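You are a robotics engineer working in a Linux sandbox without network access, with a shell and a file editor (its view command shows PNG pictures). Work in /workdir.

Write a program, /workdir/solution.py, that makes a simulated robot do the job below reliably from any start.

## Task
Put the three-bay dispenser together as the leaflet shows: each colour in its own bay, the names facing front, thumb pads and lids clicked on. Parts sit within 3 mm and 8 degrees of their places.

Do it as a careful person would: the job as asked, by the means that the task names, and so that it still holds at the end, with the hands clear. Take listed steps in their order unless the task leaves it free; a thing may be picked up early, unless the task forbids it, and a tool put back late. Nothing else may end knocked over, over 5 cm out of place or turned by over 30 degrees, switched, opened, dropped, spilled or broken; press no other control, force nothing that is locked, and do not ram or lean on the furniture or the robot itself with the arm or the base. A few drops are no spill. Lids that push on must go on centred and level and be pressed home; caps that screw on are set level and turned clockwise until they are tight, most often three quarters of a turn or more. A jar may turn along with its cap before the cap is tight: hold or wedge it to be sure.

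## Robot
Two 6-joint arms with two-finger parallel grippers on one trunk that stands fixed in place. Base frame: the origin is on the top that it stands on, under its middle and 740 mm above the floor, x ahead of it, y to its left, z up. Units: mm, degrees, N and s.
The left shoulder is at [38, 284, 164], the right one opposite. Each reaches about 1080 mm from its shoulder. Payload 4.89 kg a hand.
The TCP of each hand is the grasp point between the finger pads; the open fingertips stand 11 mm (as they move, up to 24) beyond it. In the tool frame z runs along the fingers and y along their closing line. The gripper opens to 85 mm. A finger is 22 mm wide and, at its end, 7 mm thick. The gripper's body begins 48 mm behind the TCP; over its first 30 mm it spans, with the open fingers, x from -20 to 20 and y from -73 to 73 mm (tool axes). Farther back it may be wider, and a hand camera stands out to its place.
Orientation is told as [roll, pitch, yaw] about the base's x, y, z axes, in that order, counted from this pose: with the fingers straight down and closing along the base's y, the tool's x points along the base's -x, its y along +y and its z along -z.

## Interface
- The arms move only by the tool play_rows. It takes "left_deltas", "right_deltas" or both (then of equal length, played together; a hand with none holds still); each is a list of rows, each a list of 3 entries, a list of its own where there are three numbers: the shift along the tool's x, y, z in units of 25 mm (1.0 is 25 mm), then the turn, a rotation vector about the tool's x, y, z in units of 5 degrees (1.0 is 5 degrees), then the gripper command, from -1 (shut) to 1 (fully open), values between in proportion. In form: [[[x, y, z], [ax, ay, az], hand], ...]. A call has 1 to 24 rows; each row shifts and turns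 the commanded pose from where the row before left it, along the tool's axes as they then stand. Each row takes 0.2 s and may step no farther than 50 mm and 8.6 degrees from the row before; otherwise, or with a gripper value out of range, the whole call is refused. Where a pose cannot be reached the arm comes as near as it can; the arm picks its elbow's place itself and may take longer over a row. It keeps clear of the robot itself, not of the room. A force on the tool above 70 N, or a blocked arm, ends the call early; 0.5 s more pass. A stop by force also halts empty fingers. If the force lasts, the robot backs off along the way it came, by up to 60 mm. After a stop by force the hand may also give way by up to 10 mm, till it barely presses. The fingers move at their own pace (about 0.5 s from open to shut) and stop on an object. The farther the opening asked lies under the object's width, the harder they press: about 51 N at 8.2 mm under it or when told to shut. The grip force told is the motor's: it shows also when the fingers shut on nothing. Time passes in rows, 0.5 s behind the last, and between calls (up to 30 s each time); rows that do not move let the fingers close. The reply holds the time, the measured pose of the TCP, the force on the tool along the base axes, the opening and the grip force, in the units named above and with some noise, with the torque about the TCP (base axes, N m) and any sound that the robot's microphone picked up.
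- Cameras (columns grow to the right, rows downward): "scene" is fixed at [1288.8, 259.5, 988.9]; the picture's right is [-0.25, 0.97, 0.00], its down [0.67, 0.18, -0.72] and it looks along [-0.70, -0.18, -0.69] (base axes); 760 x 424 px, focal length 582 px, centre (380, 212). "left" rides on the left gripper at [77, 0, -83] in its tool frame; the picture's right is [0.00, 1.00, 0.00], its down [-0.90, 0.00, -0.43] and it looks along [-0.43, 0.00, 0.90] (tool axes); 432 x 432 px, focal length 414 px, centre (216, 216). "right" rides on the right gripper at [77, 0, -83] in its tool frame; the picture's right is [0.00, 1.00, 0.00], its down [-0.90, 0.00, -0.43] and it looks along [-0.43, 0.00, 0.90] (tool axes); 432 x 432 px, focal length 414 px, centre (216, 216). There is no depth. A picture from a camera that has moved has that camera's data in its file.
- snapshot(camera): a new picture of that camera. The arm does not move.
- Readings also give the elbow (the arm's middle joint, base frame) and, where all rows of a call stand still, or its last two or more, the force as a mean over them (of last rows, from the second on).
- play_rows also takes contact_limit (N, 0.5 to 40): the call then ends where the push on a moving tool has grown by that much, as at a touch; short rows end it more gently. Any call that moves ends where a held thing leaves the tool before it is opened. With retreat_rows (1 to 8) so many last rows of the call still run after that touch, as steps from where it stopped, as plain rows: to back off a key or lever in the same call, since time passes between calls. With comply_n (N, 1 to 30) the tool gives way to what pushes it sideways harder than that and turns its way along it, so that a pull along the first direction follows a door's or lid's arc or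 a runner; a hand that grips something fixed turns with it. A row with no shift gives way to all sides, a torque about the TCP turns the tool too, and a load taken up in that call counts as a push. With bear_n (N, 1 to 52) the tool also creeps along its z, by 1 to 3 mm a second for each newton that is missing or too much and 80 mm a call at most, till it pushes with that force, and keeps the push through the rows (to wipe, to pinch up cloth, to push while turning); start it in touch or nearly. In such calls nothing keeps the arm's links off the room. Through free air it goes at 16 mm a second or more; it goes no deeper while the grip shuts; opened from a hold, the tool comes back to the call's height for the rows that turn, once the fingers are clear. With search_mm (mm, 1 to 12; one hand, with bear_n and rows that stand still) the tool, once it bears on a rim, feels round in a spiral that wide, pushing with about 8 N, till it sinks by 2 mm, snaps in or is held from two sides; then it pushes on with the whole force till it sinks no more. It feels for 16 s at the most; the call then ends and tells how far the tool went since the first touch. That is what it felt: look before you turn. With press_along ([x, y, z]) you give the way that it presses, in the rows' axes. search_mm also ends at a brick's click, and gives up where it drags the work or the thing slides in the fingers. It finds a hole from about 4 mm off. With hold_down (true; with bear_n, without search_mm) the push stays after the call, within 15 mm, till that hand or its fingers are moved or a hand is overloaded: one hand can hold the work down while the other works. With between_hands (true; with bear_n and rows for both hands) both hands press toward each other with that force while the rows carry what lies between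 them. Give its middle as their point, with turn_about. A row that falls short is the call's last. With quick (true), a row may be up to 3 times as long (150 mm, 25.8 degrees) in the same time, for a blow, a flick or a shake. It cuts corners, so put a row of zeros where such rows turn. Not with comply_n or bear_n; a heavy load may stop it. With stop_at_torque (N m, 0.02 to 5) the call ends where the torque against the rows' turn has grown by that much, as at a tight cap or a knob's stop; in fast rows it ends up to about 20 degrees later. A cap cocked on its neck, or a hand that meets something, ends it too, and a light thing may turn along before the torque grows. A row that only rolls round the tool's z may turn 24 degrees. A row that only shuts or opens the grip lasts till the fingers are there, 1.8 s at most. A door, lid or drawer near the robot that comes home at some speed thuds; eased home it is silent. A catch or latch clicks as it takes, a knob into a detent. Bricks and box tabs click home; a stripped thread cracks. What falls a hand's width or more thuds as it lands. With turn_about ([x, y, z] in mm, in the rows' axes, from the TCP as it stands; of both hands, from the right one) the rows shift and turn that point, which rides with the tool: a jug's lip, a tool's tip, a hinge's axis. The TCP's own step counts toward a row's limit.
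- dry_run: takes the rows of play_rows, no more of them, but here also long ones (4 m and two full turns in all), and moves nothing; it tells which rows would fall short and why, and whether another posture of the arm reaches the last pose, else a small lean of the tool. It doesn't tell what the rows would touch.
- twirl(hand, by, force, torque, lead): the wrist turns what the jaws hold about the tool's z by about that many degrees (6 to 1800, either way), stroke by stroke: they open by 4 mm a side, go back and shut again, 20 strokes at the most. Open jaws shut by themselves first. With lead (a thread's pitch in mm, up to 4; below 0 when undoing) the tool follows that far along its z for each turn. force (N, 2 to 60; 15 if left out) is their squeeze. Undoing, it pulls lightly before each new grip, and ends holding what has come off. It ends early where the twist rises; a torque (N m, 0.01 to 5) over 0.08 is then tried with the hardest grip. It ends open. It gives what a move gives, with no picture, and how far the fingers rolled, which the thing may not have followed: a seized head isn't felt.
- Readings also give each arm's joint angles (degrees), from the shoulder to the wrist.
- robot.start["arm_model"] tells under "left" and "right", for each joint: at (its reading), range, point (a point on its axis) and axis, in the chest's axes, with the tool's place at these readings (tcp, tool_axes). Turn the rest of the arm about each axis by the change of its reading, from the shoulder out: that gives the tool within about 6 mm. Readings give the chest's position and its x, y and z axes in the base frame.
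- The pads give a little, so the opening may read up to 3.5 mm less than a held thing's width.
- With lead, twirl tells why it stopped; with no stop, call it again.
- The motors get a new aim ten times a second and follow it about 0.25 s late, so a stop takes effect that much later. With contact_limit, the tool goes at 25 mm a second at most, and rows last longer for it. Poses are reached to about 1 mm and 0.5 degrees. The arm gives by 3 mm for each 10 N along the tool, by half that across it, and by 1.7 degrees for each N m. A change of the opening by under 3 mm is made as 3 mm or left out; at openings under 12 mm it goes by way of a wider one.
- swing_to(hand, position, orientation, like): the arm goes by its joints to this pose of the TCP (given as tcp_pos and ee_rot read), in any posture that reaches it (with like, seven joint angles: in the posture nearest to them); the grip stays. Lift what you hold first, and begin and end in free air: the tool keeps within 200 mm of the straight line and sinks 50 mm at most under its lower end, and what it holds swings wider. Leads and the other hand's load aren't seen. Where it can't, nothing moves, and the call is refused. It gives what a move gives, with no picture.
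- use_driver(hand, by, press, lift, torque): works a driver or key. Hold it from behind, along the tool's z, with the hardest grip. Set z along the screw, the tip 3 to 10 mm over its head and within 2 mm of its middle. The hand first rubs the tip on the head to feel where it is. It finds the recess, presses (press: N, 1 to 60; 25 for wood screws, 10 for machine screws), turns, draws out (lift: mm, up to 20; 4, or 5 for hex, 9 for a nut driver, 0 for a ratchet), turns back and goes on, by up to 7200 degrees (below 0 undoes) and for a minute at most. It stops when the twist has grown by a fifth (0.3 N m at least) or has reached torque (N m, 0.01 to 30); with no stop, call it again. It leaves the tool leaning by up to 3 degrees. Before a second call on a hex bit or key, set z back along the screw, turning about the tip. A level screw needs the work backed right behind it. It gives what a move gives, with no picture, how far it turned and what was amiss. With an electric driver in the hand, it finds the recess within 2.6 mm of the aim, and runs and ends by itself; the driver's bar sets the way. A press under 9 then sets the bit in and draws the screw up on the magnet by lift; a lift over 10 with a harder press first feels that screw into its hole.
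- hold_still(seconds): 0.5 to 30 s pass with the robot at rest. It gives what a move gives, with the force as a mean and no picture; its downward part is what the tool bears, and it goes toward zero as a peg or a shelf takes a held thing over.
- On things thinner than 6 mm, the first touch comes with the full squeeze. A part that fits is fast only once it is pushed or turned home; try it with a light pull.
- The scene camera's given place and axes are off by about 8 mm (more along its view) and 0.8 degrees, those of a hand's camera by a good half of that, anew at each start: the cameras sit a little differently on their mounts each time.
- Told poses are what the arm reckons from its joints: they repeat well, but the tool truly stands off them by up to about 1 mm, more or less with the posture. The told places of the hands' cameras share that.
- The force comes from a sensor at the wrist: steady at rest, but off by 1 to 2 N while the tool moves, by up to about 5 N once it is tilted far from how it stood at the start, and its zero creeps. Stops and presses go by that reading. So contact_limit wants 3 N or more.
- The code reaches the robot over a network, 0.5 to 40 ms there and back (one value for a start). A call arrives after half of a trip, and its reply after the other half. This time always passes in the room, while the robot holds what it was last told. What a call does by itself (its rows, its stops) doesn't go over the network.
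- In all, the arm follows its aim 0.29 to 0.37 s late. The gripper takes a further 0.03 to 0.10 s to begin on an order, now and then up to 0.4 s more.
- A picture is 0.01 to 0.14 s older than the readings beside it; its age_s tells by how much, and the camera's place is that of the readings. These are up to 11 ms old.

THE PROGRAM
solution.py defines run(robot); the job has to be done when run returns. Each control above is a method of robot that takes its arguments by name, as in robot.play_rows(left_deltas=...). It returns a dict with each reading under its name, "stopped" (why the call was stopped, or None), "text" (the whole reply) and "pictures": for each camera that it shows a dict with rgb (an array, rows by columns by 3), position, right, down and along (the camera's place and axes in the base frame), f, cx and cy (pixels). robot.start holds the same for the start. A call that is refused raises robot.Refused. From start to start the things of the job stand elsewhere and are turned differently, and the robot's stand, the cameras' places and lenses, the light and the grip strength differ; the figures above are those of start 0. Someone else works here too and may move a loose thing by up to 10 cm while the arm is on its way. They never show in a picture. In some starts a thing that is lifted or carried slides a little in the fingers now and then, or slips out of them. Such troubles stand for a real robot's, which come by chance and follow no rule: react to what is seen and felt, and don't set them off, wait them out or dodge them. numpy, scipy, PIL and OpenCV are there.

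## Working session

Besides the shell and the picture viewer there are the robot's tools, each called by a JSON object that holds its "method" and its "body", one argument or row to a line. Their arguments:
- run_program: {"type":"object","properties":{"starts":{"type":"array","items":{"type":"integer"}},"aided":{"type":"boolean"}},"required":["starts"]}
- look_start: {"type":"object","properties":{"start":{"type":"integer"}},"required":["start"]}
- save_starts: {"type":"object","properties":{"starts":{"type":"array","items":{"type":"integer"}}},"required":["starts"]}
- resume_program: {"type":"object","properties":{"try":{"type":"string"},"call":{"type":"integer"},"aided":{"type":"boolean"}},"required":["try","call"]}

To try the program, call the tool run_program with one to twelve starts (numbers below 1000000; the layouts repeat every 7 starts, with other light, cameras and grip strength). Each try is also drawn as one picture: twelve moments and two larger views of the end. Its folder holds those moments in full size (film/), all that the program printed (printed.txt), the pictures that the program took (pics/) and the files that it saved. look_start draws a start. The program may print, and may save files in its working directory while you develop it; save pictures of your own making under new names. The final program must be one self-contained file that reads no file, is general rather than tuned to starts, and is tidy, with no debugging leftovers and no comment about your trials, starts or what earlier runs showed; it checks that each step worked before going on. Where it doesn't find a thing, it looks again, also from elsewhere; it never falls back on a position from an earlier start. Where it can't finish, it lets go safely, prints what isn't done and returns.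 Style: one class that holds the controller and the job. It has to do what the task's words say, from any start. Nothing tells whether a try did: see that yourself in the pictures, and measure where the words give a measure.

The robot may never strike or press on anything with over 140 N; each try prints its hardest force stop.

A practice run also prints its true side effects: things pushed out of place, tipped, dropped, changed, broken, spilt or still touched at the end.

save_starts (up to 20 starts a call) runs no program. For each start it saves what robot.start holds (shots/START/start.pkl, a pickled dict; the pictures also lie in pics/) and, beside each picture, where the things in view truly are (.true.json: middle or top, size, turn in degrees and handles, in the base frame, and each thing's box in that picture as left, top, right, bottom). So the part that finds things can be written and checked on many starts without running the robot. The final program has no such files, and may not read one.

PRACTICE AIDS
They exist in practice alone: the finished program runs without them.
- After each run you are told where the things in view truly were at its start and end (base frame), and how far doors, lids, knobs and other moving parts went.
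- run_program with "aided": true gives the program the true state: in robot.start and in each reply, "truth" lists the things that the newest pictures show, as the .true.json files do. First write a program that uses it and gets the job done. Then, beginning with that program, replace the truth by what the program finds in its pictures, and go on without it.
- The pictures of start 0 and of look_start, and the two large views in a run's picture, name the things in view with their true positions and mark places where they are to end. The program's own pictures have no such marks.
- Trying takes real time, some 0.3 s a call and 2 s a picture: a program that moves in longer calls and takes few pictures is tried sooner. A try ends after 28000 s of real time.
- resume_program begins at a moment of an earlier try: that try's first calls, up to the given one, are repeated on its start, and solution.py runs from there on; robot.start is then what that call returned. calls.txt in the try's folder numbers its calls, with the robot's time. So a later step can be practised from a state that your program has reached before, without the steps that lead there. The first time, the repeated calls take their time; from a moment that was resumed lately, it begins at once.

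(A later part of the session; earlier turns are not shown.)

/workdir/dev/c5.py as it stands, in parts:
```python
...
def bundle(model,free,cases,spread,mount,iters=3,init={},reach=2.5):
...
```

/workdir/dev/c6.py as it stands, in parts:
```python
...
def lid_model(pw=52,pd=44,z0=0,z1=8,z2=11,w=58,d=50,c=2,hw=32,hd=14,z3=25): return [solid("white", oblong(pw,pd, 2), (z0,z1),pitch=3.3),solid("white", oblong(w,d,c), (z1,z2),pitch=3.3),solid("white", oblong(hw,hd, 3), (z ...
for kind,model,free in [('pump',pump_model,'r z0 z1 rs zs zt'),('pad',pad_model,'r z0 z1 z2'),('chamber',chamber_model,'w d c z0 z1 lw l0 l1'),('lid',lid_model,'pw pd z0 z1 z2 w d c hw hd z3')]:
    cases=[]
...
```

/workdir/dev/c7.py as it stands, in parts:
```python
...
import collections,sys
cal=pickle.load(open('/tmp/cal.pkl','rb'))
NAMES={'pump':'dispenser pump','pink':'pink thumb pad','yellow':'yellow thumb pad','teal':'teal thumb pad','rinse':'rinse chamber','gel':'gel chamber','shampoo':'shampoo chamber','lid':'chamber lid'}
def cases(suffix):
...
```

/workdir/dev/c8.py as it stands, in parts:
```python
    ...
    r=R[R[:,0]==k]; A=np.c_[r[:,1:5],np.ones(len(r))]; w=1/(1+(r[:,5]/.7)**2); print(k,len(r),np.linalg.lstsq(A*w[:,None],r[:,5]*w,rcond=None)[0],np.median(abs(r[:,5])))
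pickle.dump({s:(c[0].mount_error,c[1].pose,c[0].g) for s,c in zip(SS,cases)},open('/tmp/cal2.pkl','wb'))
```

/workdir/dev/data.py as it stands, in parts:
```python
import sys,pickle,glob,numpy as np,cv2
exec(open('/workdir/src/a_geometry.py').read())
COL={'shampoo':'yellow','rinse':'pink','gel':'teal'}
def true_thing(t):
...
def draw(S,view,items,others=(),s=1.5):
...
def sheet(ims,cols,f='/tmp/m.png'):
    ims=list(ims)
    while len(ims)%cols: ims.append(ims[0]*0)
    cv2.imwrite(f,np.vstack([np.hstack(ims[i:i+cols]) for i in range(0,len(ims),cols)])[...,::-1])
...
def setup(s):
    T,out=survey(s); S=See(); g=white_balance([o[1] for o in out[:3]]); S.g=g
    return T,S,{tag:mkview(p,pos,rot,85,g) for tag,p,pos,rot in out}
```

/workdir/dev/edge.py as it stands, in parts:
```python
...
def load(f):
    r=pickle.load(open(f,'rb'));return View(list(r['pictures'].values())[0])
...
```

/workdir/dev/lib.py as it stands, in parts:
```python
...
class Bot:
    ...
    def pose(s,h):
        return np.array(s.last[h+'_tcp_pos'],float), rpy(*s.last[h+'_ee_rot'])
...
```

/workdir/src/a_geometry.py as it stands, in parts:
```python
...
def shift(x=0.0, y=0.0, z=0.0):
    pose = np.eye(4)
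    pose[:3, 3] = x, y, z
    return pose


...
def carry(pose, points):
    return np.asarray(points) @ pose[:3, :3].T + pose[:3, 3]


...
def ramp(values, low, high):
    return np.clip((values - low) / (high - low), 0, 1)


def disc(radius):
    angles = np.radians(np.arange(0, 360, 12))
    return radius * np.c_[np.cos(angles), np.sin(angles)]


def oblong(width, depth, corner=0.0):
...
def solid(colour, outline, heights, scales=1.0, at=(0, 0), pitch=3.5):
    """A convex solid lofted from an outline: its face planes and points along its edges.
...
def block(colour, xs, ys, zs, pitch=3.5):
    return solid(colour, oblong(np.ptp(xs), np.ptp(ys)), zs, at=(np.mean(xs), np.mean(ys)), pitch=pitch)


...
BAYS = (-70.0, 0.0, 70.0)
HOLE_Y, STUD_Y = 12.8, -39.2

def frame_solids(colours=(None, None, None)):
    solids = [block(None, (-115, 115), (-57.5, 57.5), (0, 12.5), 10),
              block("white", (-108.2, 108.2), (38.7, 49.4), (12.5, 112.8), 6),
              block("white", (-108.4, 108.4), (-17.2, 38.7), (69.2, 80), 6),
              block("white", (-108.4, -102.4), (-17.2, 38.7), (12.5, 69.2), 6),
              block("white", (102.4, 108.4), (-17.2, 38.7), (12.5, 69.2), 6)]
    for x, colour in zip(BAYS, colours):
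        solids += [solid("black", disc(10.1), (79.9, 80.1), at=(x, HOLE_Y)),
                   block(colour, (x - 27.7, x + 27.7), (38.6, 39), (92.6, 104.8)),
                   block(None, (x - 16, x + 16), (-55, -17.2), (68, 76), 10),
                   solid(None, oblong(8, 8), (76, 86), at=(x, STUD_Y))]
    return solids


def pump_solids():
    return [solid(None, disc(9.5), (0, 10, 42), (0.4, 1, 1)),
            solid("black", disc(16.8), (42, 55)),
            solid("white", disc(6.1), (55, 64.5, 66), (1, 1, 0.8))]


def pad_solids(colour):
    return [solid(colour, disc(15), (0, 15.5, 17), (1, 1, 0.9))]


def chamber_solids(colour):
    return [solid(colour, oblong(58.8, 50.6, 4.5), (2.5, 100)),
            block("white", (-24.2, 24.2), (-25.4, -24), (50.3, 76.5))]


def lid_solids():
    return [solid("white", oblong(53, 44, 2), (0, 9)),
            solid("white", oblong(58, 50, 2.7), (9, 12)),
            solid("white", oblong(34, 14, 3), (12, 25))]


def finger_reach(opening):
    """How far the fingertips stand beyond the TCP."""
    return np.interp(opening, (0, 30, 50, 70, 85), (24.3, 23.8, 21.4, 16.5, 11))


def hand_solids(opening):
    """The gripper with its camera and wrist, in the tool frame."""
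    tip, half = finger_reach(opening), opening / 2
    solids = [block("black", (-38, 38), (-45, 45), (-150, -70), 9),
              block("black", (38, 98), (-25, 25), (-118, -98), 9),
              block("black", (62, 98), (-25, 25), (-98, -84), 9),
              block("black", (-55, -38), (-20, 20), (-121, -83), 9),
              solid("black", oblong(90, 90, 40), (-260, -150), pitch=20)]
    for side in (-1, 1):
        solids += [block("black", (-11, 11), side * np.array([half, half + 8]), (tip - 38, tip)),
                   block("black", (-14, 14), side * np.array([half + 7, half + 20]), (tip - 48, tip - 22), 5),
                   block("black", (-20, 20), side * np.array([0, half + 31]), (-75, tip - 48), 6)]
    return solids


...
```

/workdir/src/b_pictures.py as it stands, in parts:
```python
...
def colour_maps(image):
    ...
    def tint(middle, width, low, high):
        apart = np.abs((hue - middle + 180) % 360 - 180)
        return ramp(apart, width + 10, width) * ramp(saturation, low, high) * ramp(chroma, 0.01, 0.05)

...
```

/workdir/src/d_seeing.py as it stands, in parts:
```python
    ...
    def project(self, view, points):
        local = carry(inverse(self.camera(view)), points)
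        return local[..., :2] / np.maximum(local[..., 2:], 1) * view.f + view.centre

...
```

```bash
cd /workdir && python3 - <<'E'
s=open('src/a_geometry.py').read()
a=s.index('def frame_solids'); b=s.index('def pump_solids')
s=s[:a]+'''def frame_solids(colours=(None, None, None)):
    solids = [block(None, (-115, 115), (-57.5, 57.5), (0, 12), 10),
              block("white", (-108, 108), (38.5, 49.1), (12, 111.4), 6),
              block("white", (-108.2, 108.2), (-17.5, 38.5), (68, 78.3), 6),
              block("white", (-108.2, -102.3), (-17.5, 38.5), (12, 68), 6),
              block("white", (102.3, 108.2), (-17.5, 38.5), (12, 68), 6)]
    for x, colour in zip(BAYS, colours):
        solids += [solid("black", disc(10.1), (78.2, 78.4), at=(x, HOLE_Y)),
                   block(colour, (x - 27.7, x + 27.7), (38.4, 39), (91, 103.2)),
                   block(None, (x - 16, x + 16), (-55, -17.5), (68, 76), 10),
                   solid(None, oblong(8, 8), (76, 86), at=(x, STUD_Y))]
    return solids


'''+s[b:]
s=s.replace('block("black", (-20, 20), side * np.array([0, half + 31]), (-75, tip - 48), 6)]','block("black", (-20, 20), side * np.array([half + 4, half + 31]), (-75, tip - 48), 6)]')
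s=s.replace('''solids = [block("black", (-38, 38), (-45, 45), (-150, -70), 9),''','''solids = [block("black", (-20, 20), (-45, 45), (-75, -48), 9),
              block("black", (-38, 38), (-45, 45), (-150, -70), 9),''')
open('src/a_geometry.py','w').write(s)
E
cat > dev/c9.py <<'E'
import sys; sys.argv=sys.argv[:1]
exec(open('/workdir/dev/c7.py').read().replace('/tmp/cal.pkl','/tmp/cal2.pkl'))
def pump_model(r=16.8,z0=41,z1=54,rs=6.1,zs=64.5,zt=66,k=.8): return [solid(None, disc(9.5), (0, 10, 40), (0.4, 1, 1)),solid("black", disc(r), (z0, z1)),solid("white", disc(rs), (z1, zs, zt), (1, 1, k))]
def pad_model(r=15,z0=0,z1=15,z2=17,k=.88,kb=.95,zb=3): return [solid('x', disc(r), (z0,zb, z1, z2), (kb,1, 1, k),pitch=30)]
def chamber_model(w=58.5,d=50.5,c=4,z0=1,z1=99,lw=24.2,l0=49,l1=75): return [solid('x', oblong(w,d,c), (z0,z1),pitch=3.3),block("white", (-lw, lw), (-d/2-.1, -24), (l0,l1),3.3)]
def lid_model(pw=52,pd=44,z0=0,z1=8,z2=11,w=58,d=50,c=2,hw=32,hd=14,z3=25): return [solid("white", oblong(pw,pd, 2), (z0,z1),pitch=3.3),solid("white", oblong(w,d,c), (z1,z2),pitch=3.3),solid("white", oblong(hw,hd, 3), (z2,z3),pitch=3.3)]
ALL={k:list(cases(k)) for k in('pre','above','done')}
SV={s:setup(s) for s in cal}
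for kind,model,free,init in [('pump',pump_model,'r z0 z1 rs zs zt',{}),('pad',pad_model,'r z0 z1 z2 kb',{}),('chamber',chamber_model,'w d c z0 z1 lw l0 l1',{}),('lid',lid_model,'pw pd z1 z2 w d c hw hd z3',dict(pw=50,pd=42,z1=7.5))]:
    C=[]
    for s,tag,S,v,it,oth,H in ALL['pre']:
        if it.kind!=kind or it.tilt: continue
        vs=[v]
        T,_,V=SV[s]; al=[x for x in (true_thing(t) for u in T.values() for t in u) if x]
        same=[x for x in al if x.name==it.name and np.linalg.norm(x.pose[:3,3]-it.pose[:3,3])<2]
        if same: vs+=[V[k] for k in (('pump','over0') if kind in('pump','pad') else ('chamber','lid','over2'))]; oth=[x for x in al if x is not same[0]]
        C.append((S,it,vs,oth))
    for s,tag,S,v,it,oth,H in ALL['done']:
        if it.kind==kind and not it.tilt:
            z={'pump':38,'pad':76.5,'chamber':92,'lid':185}[kind]
            if abs(it.pose[2,3]-z)<1.2: it.pose[2,3]=z; C.append((S,it,[v],oth))
    bundle(model,free.split(),C,[5,5,.01,.01,.01,5],1e-6,6,init,reach=4)
E
OMP_NUM_THREADS=1 python3 dev/c9.py
```

```text
mad 0.292 {'r': 16.62, 'z0': 41.03, 'z1': 53.86, 'rs': 6.11, 'zs': 64.08, 'zt': 65.03} sd [0.02 0.12 0.08 0.01 0.08 4.47]
mad 0.276 {'r': 15.04, 'z0': -0.45, 'z1': 14.74, 'z2': 17.0, 'kb': 0.98} sd [0.02 0.29 0.11 4.47 0.01]
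mad 0.304 {'w': 58.62, 'd': 50.5, 'c': 4.21, 'z0': 1.94, 'z1': 99.02, 'lw': 23.91, 'l0': 49.68, 'l1': 76.89} sd [0.06 0.03 0.07 0.08 0.04 0.05 0.07 0.12]
mad 0.272 {'pw': 50.72, 'pd': 43.3, 'z1': 7.05, 'z2': 10.06, 'w': 58.01, 'd': 50.11, 'c': 2.32, 'hw': 35.8, 'hd': 13.99, 'z3': 21.88} sd [0.16 0.34 0.1  0.07 0.06 0.03 0.06 0.71 0.16 0.32]
```

```bash
cd /workdir && python3 - <<'E'
s=open('src/a_geometry.py').read()
a=s.index('def pump_solids'); b=s.index('def finger_reach')
s=s[:a]+'''def pump_solids():
    return [solid(None, disc(9.5), (0, 10, 41), (0.4, 1, 1)),
            solid("black", disc(16.7), (41, 54)),
            solid("white", disc(6.1), (54, 64, 66), (1, 1, 0.75))]


def pad_solids(colour):
    return [solid(colour, disc(15), (0, 14.8, 17), (0.99, 1, 0.86))]


def chamber_solids(colour):
    return [solid(colour, oblong(58.6, 50.5, 4.2), (2, 99.2)),
            block("white", (-24, 24), (-25.4, -24), (50, 77))]


def lid_solids():
    return [solid("white", oblong(50.7, 43.3, 2), (0, 7)),
            solid("white", oblong(58, 50, 2.3), (7, 10.2)),
            solid("white", oblong(36, 14, 3), (10.2, 22, 25), (1, 1, 0.8))]


'''+s[b:]
open('src/a_geometry.py','w').write(s)
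E
sed -i 's#/tmp/cal.pkl#/tmp/cal2.pkl#' dev/c7.py
OMP_NUM_THREADS=1 python3 dev/c7.py pre above done | grep -v "frame@[lgrs]"
sed -i 's/ramp(saturation, low, high) \* ramp(chroma, 0.01, 0.05)/ramp(saturation, low, high) * np.log1p(chroma \/ 0.02) \/ 3/' src/b_pictures.py; echo; OMP_NUM_THREADS=1 python3 dev/c7.py pre above done | grep -v "frame@[lgrs]"
```

```text
pre pump 33 mean [ 0.91  0.19 -0.07 -0.57  0.  ] sd [0.04 0.55 0.35 0.55 0.  ] minq [0.77 0.81 0.83]
pre pad 33 mean [ 0.72  0.17 -0.05  0.27 -0.  ] sd [0.18 1.01 0.44 0.27 0.  ] minq [0.21 0.32 0.42]
pre chamber 33 mean [ 0.87  0.81 -0.21 -1.28  0.  ] sd [0.11 0.58 0.39 0.6  0.  ] minq [0.63 0.67 0.67]
pre lid 33 mean [ 0.96  0.57 -0.09 -0.11  0.  ] sd [0.08 0.7  0.48 0.34 0.  ] minq [0.66 0.7  0.81]
above pump 33 mean [ 0.73  0.46  0.07 -1.64  0.56] sd [0.1  0.47 0.32 0.72 0.5 ] minq [0.51 0.55 0.56]
above pad 32 mean [ 0.59 -0.11  0.12 -0.58 -0.33] sd [0.12 1.36 0.24 1.62 1.1 ] minq [0.42 0.42 0.44]
above chamber 31 mean [ 0.71  1.31 -0.09 -0.72 -0.38] sd [0.09 0.75 0.33 0.67 0.73] minq [0.55 0.57 0.58]
above lid 32 mean [ 0.83  0.62  0.01 -0.35  0.22] sd [0.07 0.46 0.43 0.36 0.66] minq [0.66 0.67 0.7 ]
above frame@pump 33 mean [ 0.88  0.03 -0.06 -0.04] sd [0.05 0.18 0.17 0.03] minq [0.75 0.76 0.76]
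above frame@pad 32 mean [ 0.94  0.04 -0.   -0.02] sd [0.06 0.22 0.27 0.06] minq [0.75 0.82 0.84]
done pump 33 mean [ 0.83 -0.09  0.16 -0.3   0.  ] sd [0.07 0.45 0.37 0.32 0.  ] minq [0.7  0.75 0.75]
done pad 32 mean [ 0.77 -0.47  0.15 -0.06  0.  ] sd [0.07 0.5  0.35 0.39 0.  ] minq [0.68 0.68 0.68]
done chamber 31 mean [ 0.76  1.22 -0.12 -0.8   0.  ] sd [0.15 1.   0.44 0.64 0.  ] minq [0.43 0.59 0.6 ]
done lid 32 mean [ 0.99  0.6  -0.07 -0.31 -0.  ] sd [0.02 0.47 0.4  0.2  0.  ] minq [0.89 0.94 0.97]
done frame@pump 33 mean [ 0.88  0.04 -0.08 -0.01] sd [0.05 0.12 0.08 0.04] minq [0.75 0.76 0.77]
done frame@pad 32 mean [ 0.95 -0.06  0.02 -0.05] sd [0.07 0.25 0.27 0.1 ] minq [0.77 0.78 0.79]

pre pump 33 mean [ 0.91  0.19 -0.07 -0.57  0.  ] sd [0.04 0.55 0.35 0.55 0.  ] minq [0.77 0.81 0.83]
pre pad 33 mean [ 0.71  0.29 -0.07  0.29 -0.  ] sd [0.18 1.17 0.45 0.3  0.  ] minq [0.29 0.32 0.37]
pre chamber 33 mean [ 0.89  0.81 -0.2  -1.34  0.  ] sd [0.11 0.6  0.4  0.64 0.  ] minq [0.62 0.67 0.68]
pre lid 33 mean [ 0.96  0.57 -0.09 -0.11  0.  ] sd [0.08 0.7  0.48 0.34 0.  ] minq [0.66 0.7  0.81]
above pump 33 mean [ 0.73  0.46  0.07 -1.64  0.56] sd [0.1  0.47 0.32 0.72 0.5 ] minq [0.51 0.55 0.56]
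above pad 32 mean [ 0.63  0.58  0.12 -1.59 -0.22] sd [0.08 0.88 0.24 1.38 0.77] minq [0.47 0.49 0.5 ]
above chamber 31 mean [ 0.76  1.46 -0.1  -0.78 -0.59] sd [0.11 0.67 0.35 0.6  0.7 ] minq [0.58 0.58 0.61]
above lid 32 mean [ 0.83  0.62  0.01 -0.35  0.22] sd [0.07 0.46 0.43 0.36 0.66] minq [0.66 0.67 0.7 ]
above frame@pump 33 mean [ 0.88  0.03 -0.06 -0.04] sd [0.05 0.18 0.17 0.03] minq [0.75 0.76 0.76]
above frame@pad 32 mean [ 0.93  0.04 -0.   -0.02] sd [0.07 0.22 0.27 0.06] minq [0.75 0.82 0.84]
done pump 33 mean [ 0.83 -0.09  0.16 -0.3   0.  ] sd [0.07 0.45 0.37 0.32 0.  ] minq [0.7  0.75 0.75]
done pad 32 mean [ 0.81 -0.46  0.15 -0.07  0.  ] sd [0.08 0.5  0.35 0.37 0.  ] minq [0.68 0.68 0.68]
done chamber 31 mean [ 0.78  1.25 -0.12 -0.84  0.  ] sd [0.14 0.89 0.43 0.64 0.  ] minq [0.45 0.57 0.62]
done lid 32 mean [ 0.99  0.6  -0.07 -0.31 -0.  ] sd [0.02 0.47 0.4  0.2  0.  ] minq [0.89 0.94 0.97]
done frame@pump 33 mean [ 0.88  0.04 -0.08 -0.01] sd [0.05 0.12 0.08 0.04] minq [0.75 0.76 0.77]
done frame@pad 32 mean [ 0.95 -0.06  0.03 -0.05] sd [0.08 0.25 0.27 0.09] minq [0.75 0.78 0.78]
```

View /tmp/m.png

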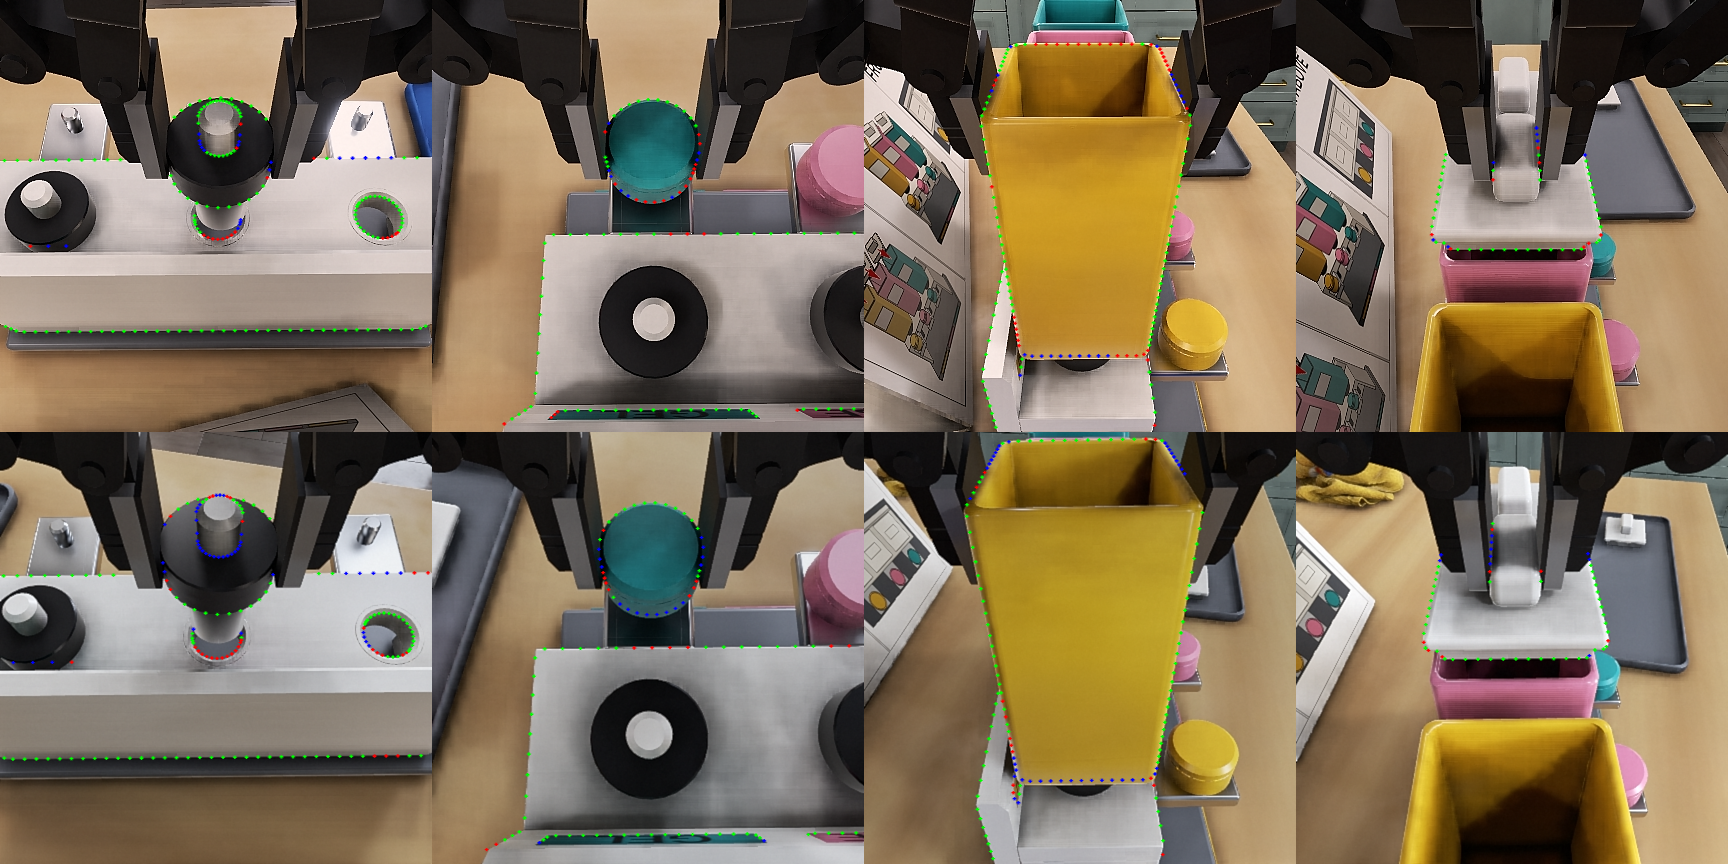

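```bash
cd /workdir && cat > dev/c10.py <<'E'
import sys; sys.argv=sys.argv[:1]
exec(open('/workdir/dev/c7.py').read())
R=[]
for s,tag,S,v,it,oth,H in cases('pre'):
    if it.kind not in('pad','chamber'): continue
    P=it.pose.copy(); it.pose=shift(1,1)@P; q=S.fit([it],[v],[3,3,2,.01,.01,3],others=oth,reaches=(9,5,3,2,2))
    k=3.5 if it.kind=='pad' else 1.5
    im=draw(S,v,[it],oth,s=k); c=(432-S.project(v,carry(it.pose,it.middle)))*k
    R.append((it.kind,q,s,tag,cv2.getRectSubPix(np.ascontiguousarray(im),(380,380),tuple(map(float,c))),(it.pose-P)[:3,3]))
A=sorted([r for r in R if r[0]=='pad'],key=lambda r:r[1])[:8]+sorted([r for r in R if r[0]=='chamber'],key=lambda r:r[1])[:4]
for r in A: print(r[:4],r[5])
sheet([r[4] for r in A],4)
E
OMP_NUM_THREADS=1 python3 dev/c10.py
```

```text
('pad', np.float64(0.2894736842105263), 10, 'yellow_pre') [0.52 2.8  1.09]
('pad', np.float64(0.3157894736842105), 11, 'yellow_pre') [2.17 3.37 0.95]
('pad', np.float64(0.3684210526315789), 4, 'yellow_pre') [0.6  2.69 0.49]
('pad', np.float64(0.42105263157894735), 6, 'yellow_pre') [ 1.73  3.21 -0.13]
('pad', np.float64(0.5), 10, 'pink_pre') [-0.08  0.5  -0.25]
('pad', np.float64(0.5789473684210527), 0, 'yellow_pre') [-0.61 -0.31  0.24]
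('pad', np.float64(0.5789473684210527), 8, 'pink_pre') [-0.3  -0.38  0.32]
('pad', np.float64(0.5789473684210527), 9, 'yellow_pre') [-0.39 -0.03  0.1 ]
('chamber', np.float64(0.62), 9, 'shampoo_pre') [ 0.27  0.55 -1.49]
('chamber', np.float64(0.6666666666666666), 8, 'shampoo_pre') [ 0.97  0.48 -0.84]
('chamber', np.float64(0.6754385964912281), 10, 'shampoo_pre') [ 0.85  1.52 -0.82]
('chamber', np.float64(0.6929824561403509), 2, 'shampoo_pre') [ 1.54  1.54 -3.6 ]
```

View /tmp/m.png

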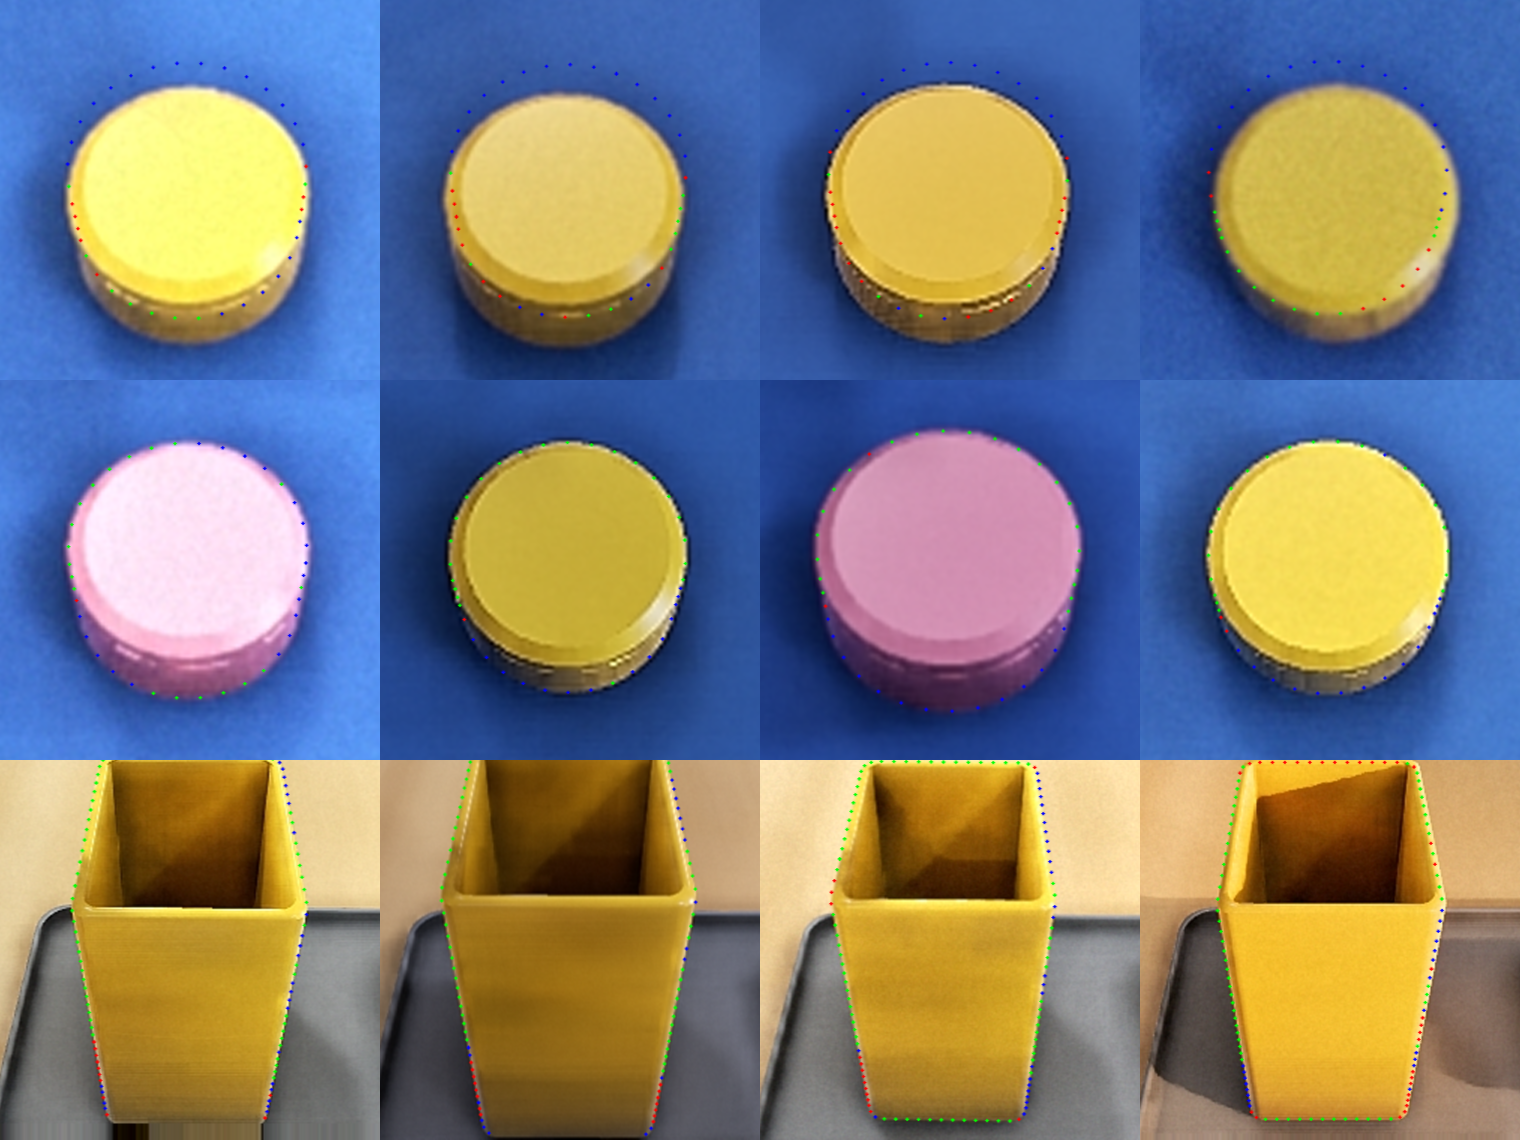

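```bash
cd /workdir && python3 - <<'E'
s=open('src/b_pictures.py').read()
a=s.index('        return ramp(apart, width + 10'); b=s.index('\n',a)
s=s[:a]+'''        pure = ramp(apart, width + 10, width) * ramp(saturation, low, high) * np.log1p(chroma / 0.02) / 5
        return pure + 0.4 * ramp(apart, width + 40, width + 10) * ramp(chroma, 0.0, 0.1)'''+s[b:]
open('src/b_pictures.py','w').write(s)
E
OMP_NUM_THREADS=1 python3 dev/c7.py pre above done | grep -v "frame@[lgrs]\|pump\|lid"; OMP_NUM_THREADS=1 python3 dev/c9.py;  OMP_NUM_THREADS=1 python3 dev/c10.py
```

```text
pre pad 33 mean [ 0.91 -0.15 -0.1   0.28 -0.  ] sd [0.07 0.36 0.45 0.26 0.  ] minq [0.71 0.74 0.82]
pre chamber 33 mean [ 0.97  0.79 -0.21 -1.26  0.  ] sd [0.06 0.59 0.39 0.56 0.  ] minq [0.68 0.89 0.9 ]
above pad 32 mean [ 0.65 -0.04  0.13 -0.52  0.08] sd [0.1  0.74 0.23 1.44 0.59] minq [0.34 0.47 0.5 ]
above chamber 31 mean [ 0.81  1.16 -0.06 -0.57 -0.09] sd [0.09 0.67 0.35 0.64 0.72] minq [0.66 0.66 0.66]
above frame@pad 32 mean [ 0.95  0.04 -0.   -0.02] sd [0.06 0.22 0.27 0.06] minq [0.75 0.82 0.84]
done pad 32 mean [ 0.82 -0.49  0.15 -0.03  0.  ] sd [0.09 0.5  0.35 0.36 0.  ] minq [0.71 0.71 0.74]
done chamber 31 mean [ 0.87  0.82 -0.14 -0.59  0.  ] sd [0.1  0.62 0.37 0.46 0.  ] minq [0.6  0.7  0.75]
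done frame@pad 32 mean [ 0.97 -0.05  0.01 -0.06] sd [0.05 0.26 0.28 0.09] minq [0.83 0.83 0.86]
mad 0.292 {'r': 16.62, 'z0': 41.03, 'z1': 53.86, 'rs': 6.11, 'zs': 64.08, 'zt': 65.03} sd [0.02 0.12 0.08 0.01 0.08 4.47]
mad 0.254 {'r': 15.07, 'z0': -0.17, 'z1': 14.58, 'z2': 16.52, 'kb': 0.99} sd [0.02 0.19 0.1  4.47 0.  ]
mad 0.299 {'w': 58.61, 'd': 50.46, 'c': 4.2, 'z0': 0.55, 'z1': 97.91, 'lw': 23.88, 'l0': 48.4, 'l1': 75.62} sd [0.05 0.02 0.06 0.07 0.04 0.05 0.07 0.12]
mad 0.273 {'pw': 50.73, 'pd': 43.1, 'z1': 7.06, 'z2': 10.06, 'w': 58.01, 'd': 50.11, 'c': 2.32, 'hw': 35.85, 'hd': 13.99, 'z3': 21.86} sd [0.16 0.35 0.1  0.07 0.06 0.03 0.06 0.71 0.16 0.32]
('pad', np.float64(0.7105263157894737), 8, 'yellow_pre') [-0.26  0.06  0.65]
('pad', np.float64(0.7368421052631579), 1, 'yellow_pre') [0.04 0.01 0.4 ]
('pad', np.float64(0.8157894736842105), 7, 'yellow_pre') [0.36 0.27 0.57]
('pad', np.float64(0.8421052631578947), 0, 'yellow_pre') [-0.65 -0.39  0.41]
('pad', np.float64(0.8421052631578947), 8, 'teal_pre') [ 0.41 -0.28  0.79]
('pad', np.float64(0.8421052631578947), 9, 'yellow_pre') [-0.45 -0.18  0.38]
('pad', np.float64(0.868421052631579), 2, 'yellow_pre') [-0.49  0.17  0.34]
('pad', np.float64(0.868421052631579), 5, 'pink_pre') [ 0.48 -0.86  0.4 ]
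('chamber', np.float64(0.6754385964912281), 2, 'shampoo_pre') [ 1.51  1.51 -3.6 ]
('chamber', np.float64(0.8859649122807017), 10, 'shampoo_pre') [ 0.83  1.52 -0.81]
('chamber', np.float64(0.9), 9, 'shampoo_pre') [ 0.25  0.5  -1.46]
('chamber', np.float64(0.900990099009901), 8, 'shampoo_pre') [ 0.86  0.33 -0.78]
```

```bash
cd /workdir && python3 - <<'E'
s=open('src/a_geometry.py').read()
s=s.replace('solid(colour, oblong(58.6, 50.5, 4.2), (2, 99.2))','solid(colour, oblong(58.6, 50.5, 4.2), (0, 3, 97, 100), (0.92, 1, 1, 0.92))').replace('(50, 77))','(48.4, 75.6))').replace('(0, 14.8, 17), (0.99, 1, 0.86)','(0, 14.6, 17), (1, 1, 0.86)')
open('src/a_geometry.py','w').write(s)
s=open('dev/c9.py').read()
s=s.replace("def chamber_model(w=58.5,d=50.5,c=4,z0=1,z1=99,lw=24.2,l0=49,l1=75): return [solid('x', oblong(w,d,c), (z0,z1),pitch=3.3)","def chamber_model(w=58.5,d=50.5,c=4,z0=3,z1=97,lw=24.2,l0=49,l1=75,k0=.92,k1=.92,zt=100): return [solid('x', oblong(w,d,c), (0,z0,z1,zt),(k0,1,1,k1),pitch=3.3)").replace("'w d c z0 z1 lw l0 l1'","'w d c z0 z1 lw l0 l1 zt'").replace("    C=[]\n","    C=[]\n    if kind!='chamber': continue\n")
open('dev/c9.py','w').write(s)
E
OMP_NUM_THREADS=1 python3 dev/c7.py pre above done | grep "chamber"; OMP_NUM_THREADS=1 python3 dev/c9.py; python3 -c "
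import pickle
T,o=pickle.load(open('runs/009_start2/data.pkl','rb'))
for k,v in T.items(): print(k,v[0])"
```

```text
pre chamber 33 mean [ 0.96  0.55 -0.17  0.45  0.  ] sd [0.06 0.69 0.44 0.66 0.  ] minq [0.73 0.82 0.83]
above chamber 31 mean [0.75 0.43 0.06 0.13 0.82] sd [0.1  0.7  0.28 0.66 0.72] minq [0.52 0.53 0.58]
done chamber 31 mean [ 0.84  0.66 -0.14  0.49  0.  ] sd [0.11 0.6  0.38 0.47 0.  ] minq [0.63 0.64 0.71]
mad 0.298 {'w': 58.63, 'd': 50.49, 'c': 4.24, 'z0': 0.58, 'z1': 97.81, 'lw': 23.9, 'l0': 48.42, 'l1': 75.63, 'zt': 99.82} sd [0.05 0.02 0.06 0.07 0.04 0.05 0.07 0.12 0.04]
dispenser frame {'name': 'dispenser frame', 'centre': [337.0, 8.0, 56.0], 'size': [230.0, 115.0, 112.0], 'yaw': 24.0, 'tilt': 0, 'foot_top_z': [0.0, 112.0]}
dispenser pump {'name': 'dispenser pump', 'centre': [57.0, -184.0, 37.0], 'size': [34.0, 34.0, 66.0], 'yaw': 37.0, 'tilt': 0, 'foot_top_z': [4.0, 70.0]}
shampoo chamber {'name': 'shampoo chamber', 'centre': [608.0, 287.0, 54.0], 'size': [58.0, 50.0, 100.0], 'yaw': 46.0, 'tilt': 0, 'foot_top_z': [4.0, 104.0]}
rinse chamber {'name': 'rinse chamber', 'centre': [481.0, 159.0, 54.0], 'size': [58.0, 50.0, 100.0], 'yaw': 46.0, 'tilt': 0, 'foot_top_z': [4.0, 104.0]}
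gel chamber {'name': 'gel chamber', 'centre': [544.0, 223.0, 54.0], 'size': [58.0, 50.0, 100.0], 'yaw': 46.0, 'tilt': 0, 'foot_top_z': [4.0, 104.0]}
chamber lid {'name': 'chamber lid', 'centre': [553.0, 89.0, 17.0], 'size': [58.0, 50.0, 25.0], 'yaw': 46.0, 'tilt': 0, 'foot_top_z': [4.0, 29.0]}
yellow thumb pad {'name': 'yellow thumb pad', 'centre': [173.0, -229.0, 13.0], 'size': [30.0, 30.0, 17.0], 'yaw': 37.0, 'tilt': 0, 'foot_top_z': [4.0, 21.0]}
pink thumb pad {'name': 'pink thumb pad', 'centre': [224.0, -190.0, 13.0], 'size': [30.0, 30.0, 17.0], 'yaw': 37.0, 'tilt': 0, 'foot_top_z': [4.0, 21.0]}
teal thumb pad {'name': 'teal thumb pad', 'centre': [121.0, -268.0, 13.0], 'size': [30.0, 30.0, 17.0], 'yaw': 37.0, 'tilt': 0, 'foot_top_z': [4.0, 21.0]}
```

```bash
cd /workdir && sed -i 's/(0, 3, 97, 100), (0.92, 1, 1, 0.92)/(0, 1, 97.8, 100), (0.98, 1, 1, 0.92)/' src/a_geometry.py && python3 - <<'E'
import pickle,numpy as np,cv2
ims=[]
for s in range(1,13):
    S=pickle.load(open(f'shots/{s}/start.pkl','rb'))
    im=np.asarray(S['pictures']['scene']['rgb']); ims.append(cv2.resize(im,(456,254),interpolation=cv2.INTER_AREA))
print({k:v for k,v in S.items() if k not in('pictures','text','truth')})
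print({k:v for k,v in S['pictures']['right'].items() if k!='rgb'})
cv2.imwrite('/tmp/m.png',np.vstack([np.hstack(ims[i:i+3]) for i in range(0,12,3)])[...,::-1])
E
grep -rh "dry_run" dev/*.py | head -3; grep -h "in reach\|fall" runs/*/printed.txt | cut -c1-400 | sort | uniq | head -5; grep -h "leaflet" -A12 shots/2/pics/*scene*.true.json | tr -d ' \n' | cut -c1-400
```

```text
{'stopped': None, 't': 0.0, 'left_tcp_pos': [330.9, 203.6, 290.2], 'left_ee_rot': [0.0, 0.0, 0.0], 'left_ft_force': [0.1, -0.1, 0.2], 'left_ft_torque': [0.01, 0.02, 0.01], 'left_gripper_width': 85.1, 'left_gripper_force': 0.0, 'left_joint angles': [15.8, -23.9, 0.0, 116.9, 93.1, 90.0, 15.9], 'left_elbow': [-107.1, 460.1, 553.0], 'right_tcp_pos': [652.4, -281.5, 290.5], 'right_ee_rot': [0.0, 0.1, 0.0], 'right_ft_force': [0.0, 0.0, 0.0], 'right_ft_torque': [0.0, 0.0, 0.0], 'right_gripper_width': 85.1, 'right_gripper_force': 0.0, 'right_joint angles': [0.4, 14.2, 0.0, 82.2, 96.3, 90.0, 0.4], 'right_elbow': [164.0, -411.8, 575.9], 'chest position': [-0.1, 0.2, 164.1], 'chest axes': [[1.0, 0.0, 0.0], [0.0, 1.0, 0.0], [0.0, 0.0, 1.0]], 'arm_model': {'left': {'at': [15.84, -23.87, 0.01, 116.88, 93.06, 89.97, 15.85], 'range': [[-170.0, 170.0], [-95.0, 112.0], [0.0, 0.0], [2.0, 164.0], [-66.0, 273.0], [-170.0, 170.0], [-175.0, 175.0]], 'point': [[60.0, 420.0, 0.0], [22.3, 287.2, 0.0], [22.3, 287.2, 0.0], [-107.4, 460.2, 388.7], [269.2, 353.4, 368.1], [234.5, 231.2, 368.1], [330.8, 203.8, 268.2]], 'axis': [[0.0, 0.0, -1.0], [0.2729, 0.962, 0.0], [0.0, 0.0, 0.0], [0.2729, 0.962, 0.0], [-0.2729, -0.962, 0.0], [0.962, -0.2729, 0.001], [-0.0008, 0.0008, 1.0]], 'slides': [False, False, False, False, False, False, False], 'tcp': [331.0, 203.7, 126.2], 'tool_axes': [[-1.0, -0.0003, -0.0008], [-0.0003, 1.0, -0.0008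], [0.0008, -0.0008, -1.0]]}, 'right': {'at': [0.44, 14.19, 0.0, 82.19, 96.32, 90.04, 0.4], 'range': [[-170.0, 170.0], [-95.0, 112.0], [0.0, 0.0], [2.0, 164.0], [-66.0, 273.0], [-170.0, 170.0], [-175.0, 175.0]], 'point': [[60.0, -420.0, 0.0], [58.9, -282.0, 0.0], [58.9, -282.0, 0.0], [164.1, -412.2, 412.1], [553.7, -409.2, 368.6], [552.7, -282.2, 368.6], [652.6, -281.5, 268.5]], 'axis': [[0.0, 0.0, 1.0], [-0.0076, 1.0, 0.0], [0.0, 0.0, 0.0], [-0.0076, 1.0, 0.0], [0.0076, -1.0, 0.0], [-1.0, -0.0076, 0.0009], [-0.0009, -0.0007, -1.0]], 'slides': [False, False, False, False, False, False, False], 'tcp': [652.5, -281.6, 126.4], 'tool_axes': [[-1.0, -0.0007, 0.0009], [-0.0007, 1.0, -0.0007], [-0.0009, -0.0007, -1.0]]}}}
{'position': array([ 575.7, -281.6,  372.9]), 'right': array([-6.e-04,  1.e+00,  2.e-04]), 'down': array([9.039e-01, 4.000e-04, 4.277e-01]), 'along': array([ 4.277e-01,  4.000e-04, -9.039e-01]), 'f': 413.7, 'cx': 216.0, 'cy': 216.0, 'age_s': 0.052}
            r=robot.dry_run(right_deltas=[[list(R.T@(p1+[0,0,150]-p)/25),list(rv/5),0],[list(R1.T@[0,0,-150]/25),[0,0,0],0]])
            r=robot.dry_run(right_deltas=[[list(R.T@(p1+up+[100*np.cos(a),100*np.sin(a),0]-p)/25),list(rv/5),0.1],[list(R1.T@[-100*np.cos(a),-100*np.sin(a),0]/25),[0,0,0],0.1],[list(R1.T@-up/25),[0,0,0],0.1]])
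dispenser pump 0 right hand would fall short: row 2 (row 2: the arm would meet the robot's body; short by 4.0 mm and 0.0 degrees; no clear posture reaches the last pose from here; it does with the tool turned by [11.0, -11.0, 0.0] degrees about the base axes) {'stopped': None, 'right hand would fall short': "row 2 (row 2: the arm would meet the robot's body; short by 4.0 mm and 0.0 degrees; no cle
dispenser pump 15 right hand would fall short: row 1, 2 (row 1: the arm would meet the robot's body; short by 29.0 mm and 1.0 degrees; no clear posture reaches the last pose from here; it does with the tool turned by [-15.0, 0.0, 3.0] degrees about the base axes) {'stopped': None, 'right hand would fall short': "row 1, 2 (row 1: the arm would meet the robot's body; short by 29.0 mm and 1.0 degrees
dispenser pump 30 right hand would fall short: row 1, 2 (row 1: the arm would meet the robot's body; short by 63.0 mm and 0.0 degrees; no clear posture reaches the last pose from here; it does with the tool turned by [-28.0, -2.0, 11.0] degrees about the base axes) {'stopped': None, 'right hand would fall short': "row 1, 2 (row 1: the arm would meet the robot's body; short by 63.0 mm and 0.0 degre
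teal thumb pad 0 right hand would fall short: row 2 (row 2: the arm would meet the robot's body; short by 130.0 mm and 0.0 degrees; no clear posture reaches the last pose from here; it does with the tool turned by [-11.0, -11.0, 0.0] degrees about the base axes) {'stopped': None, 'right hand would fall short': "row 2 (row 2: the arm would meet the robot's body; short by 130.0 mm and 0.0 degrees; n
teal thumb pad 15 right hand would fall short: row 2 (row 2: the arm would meet the robot's body; short by 103.0 mm and 0.0 degrees; no clear posture reaches the last pose from here; it does with the tool turned by [-10.0, -11.0, 3.0] degrees about the base axes) {'stopped': None, 'right hand would fall short': "row 2 (row 2: the arm would meet the robot's body; short by 103.0 mm and 0.0 degrees; 
{"time_s":0.0,"things":[{"name":"dispenserframe","centre":[337.0,8.0,56.0],"size":[230.0,115.0,112.0],"yaw":24.0,"tilt":0,"foot_top_z":[0.0,112.0],"box":[341,150,429,267]},{"name":"dispenserpump","centre":[57.0,-184.0,37.0],"size":[34.0,34.0,66.0],"yaw":37.0,"tilt":0,"foot_top_z":[4.0,70.0],"box":[302,120,316,136]},{"name":"shampoochamber","centre":[608.0,287.0,54.0],"size":[58.0,50.0,100.0],"yaw"
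```

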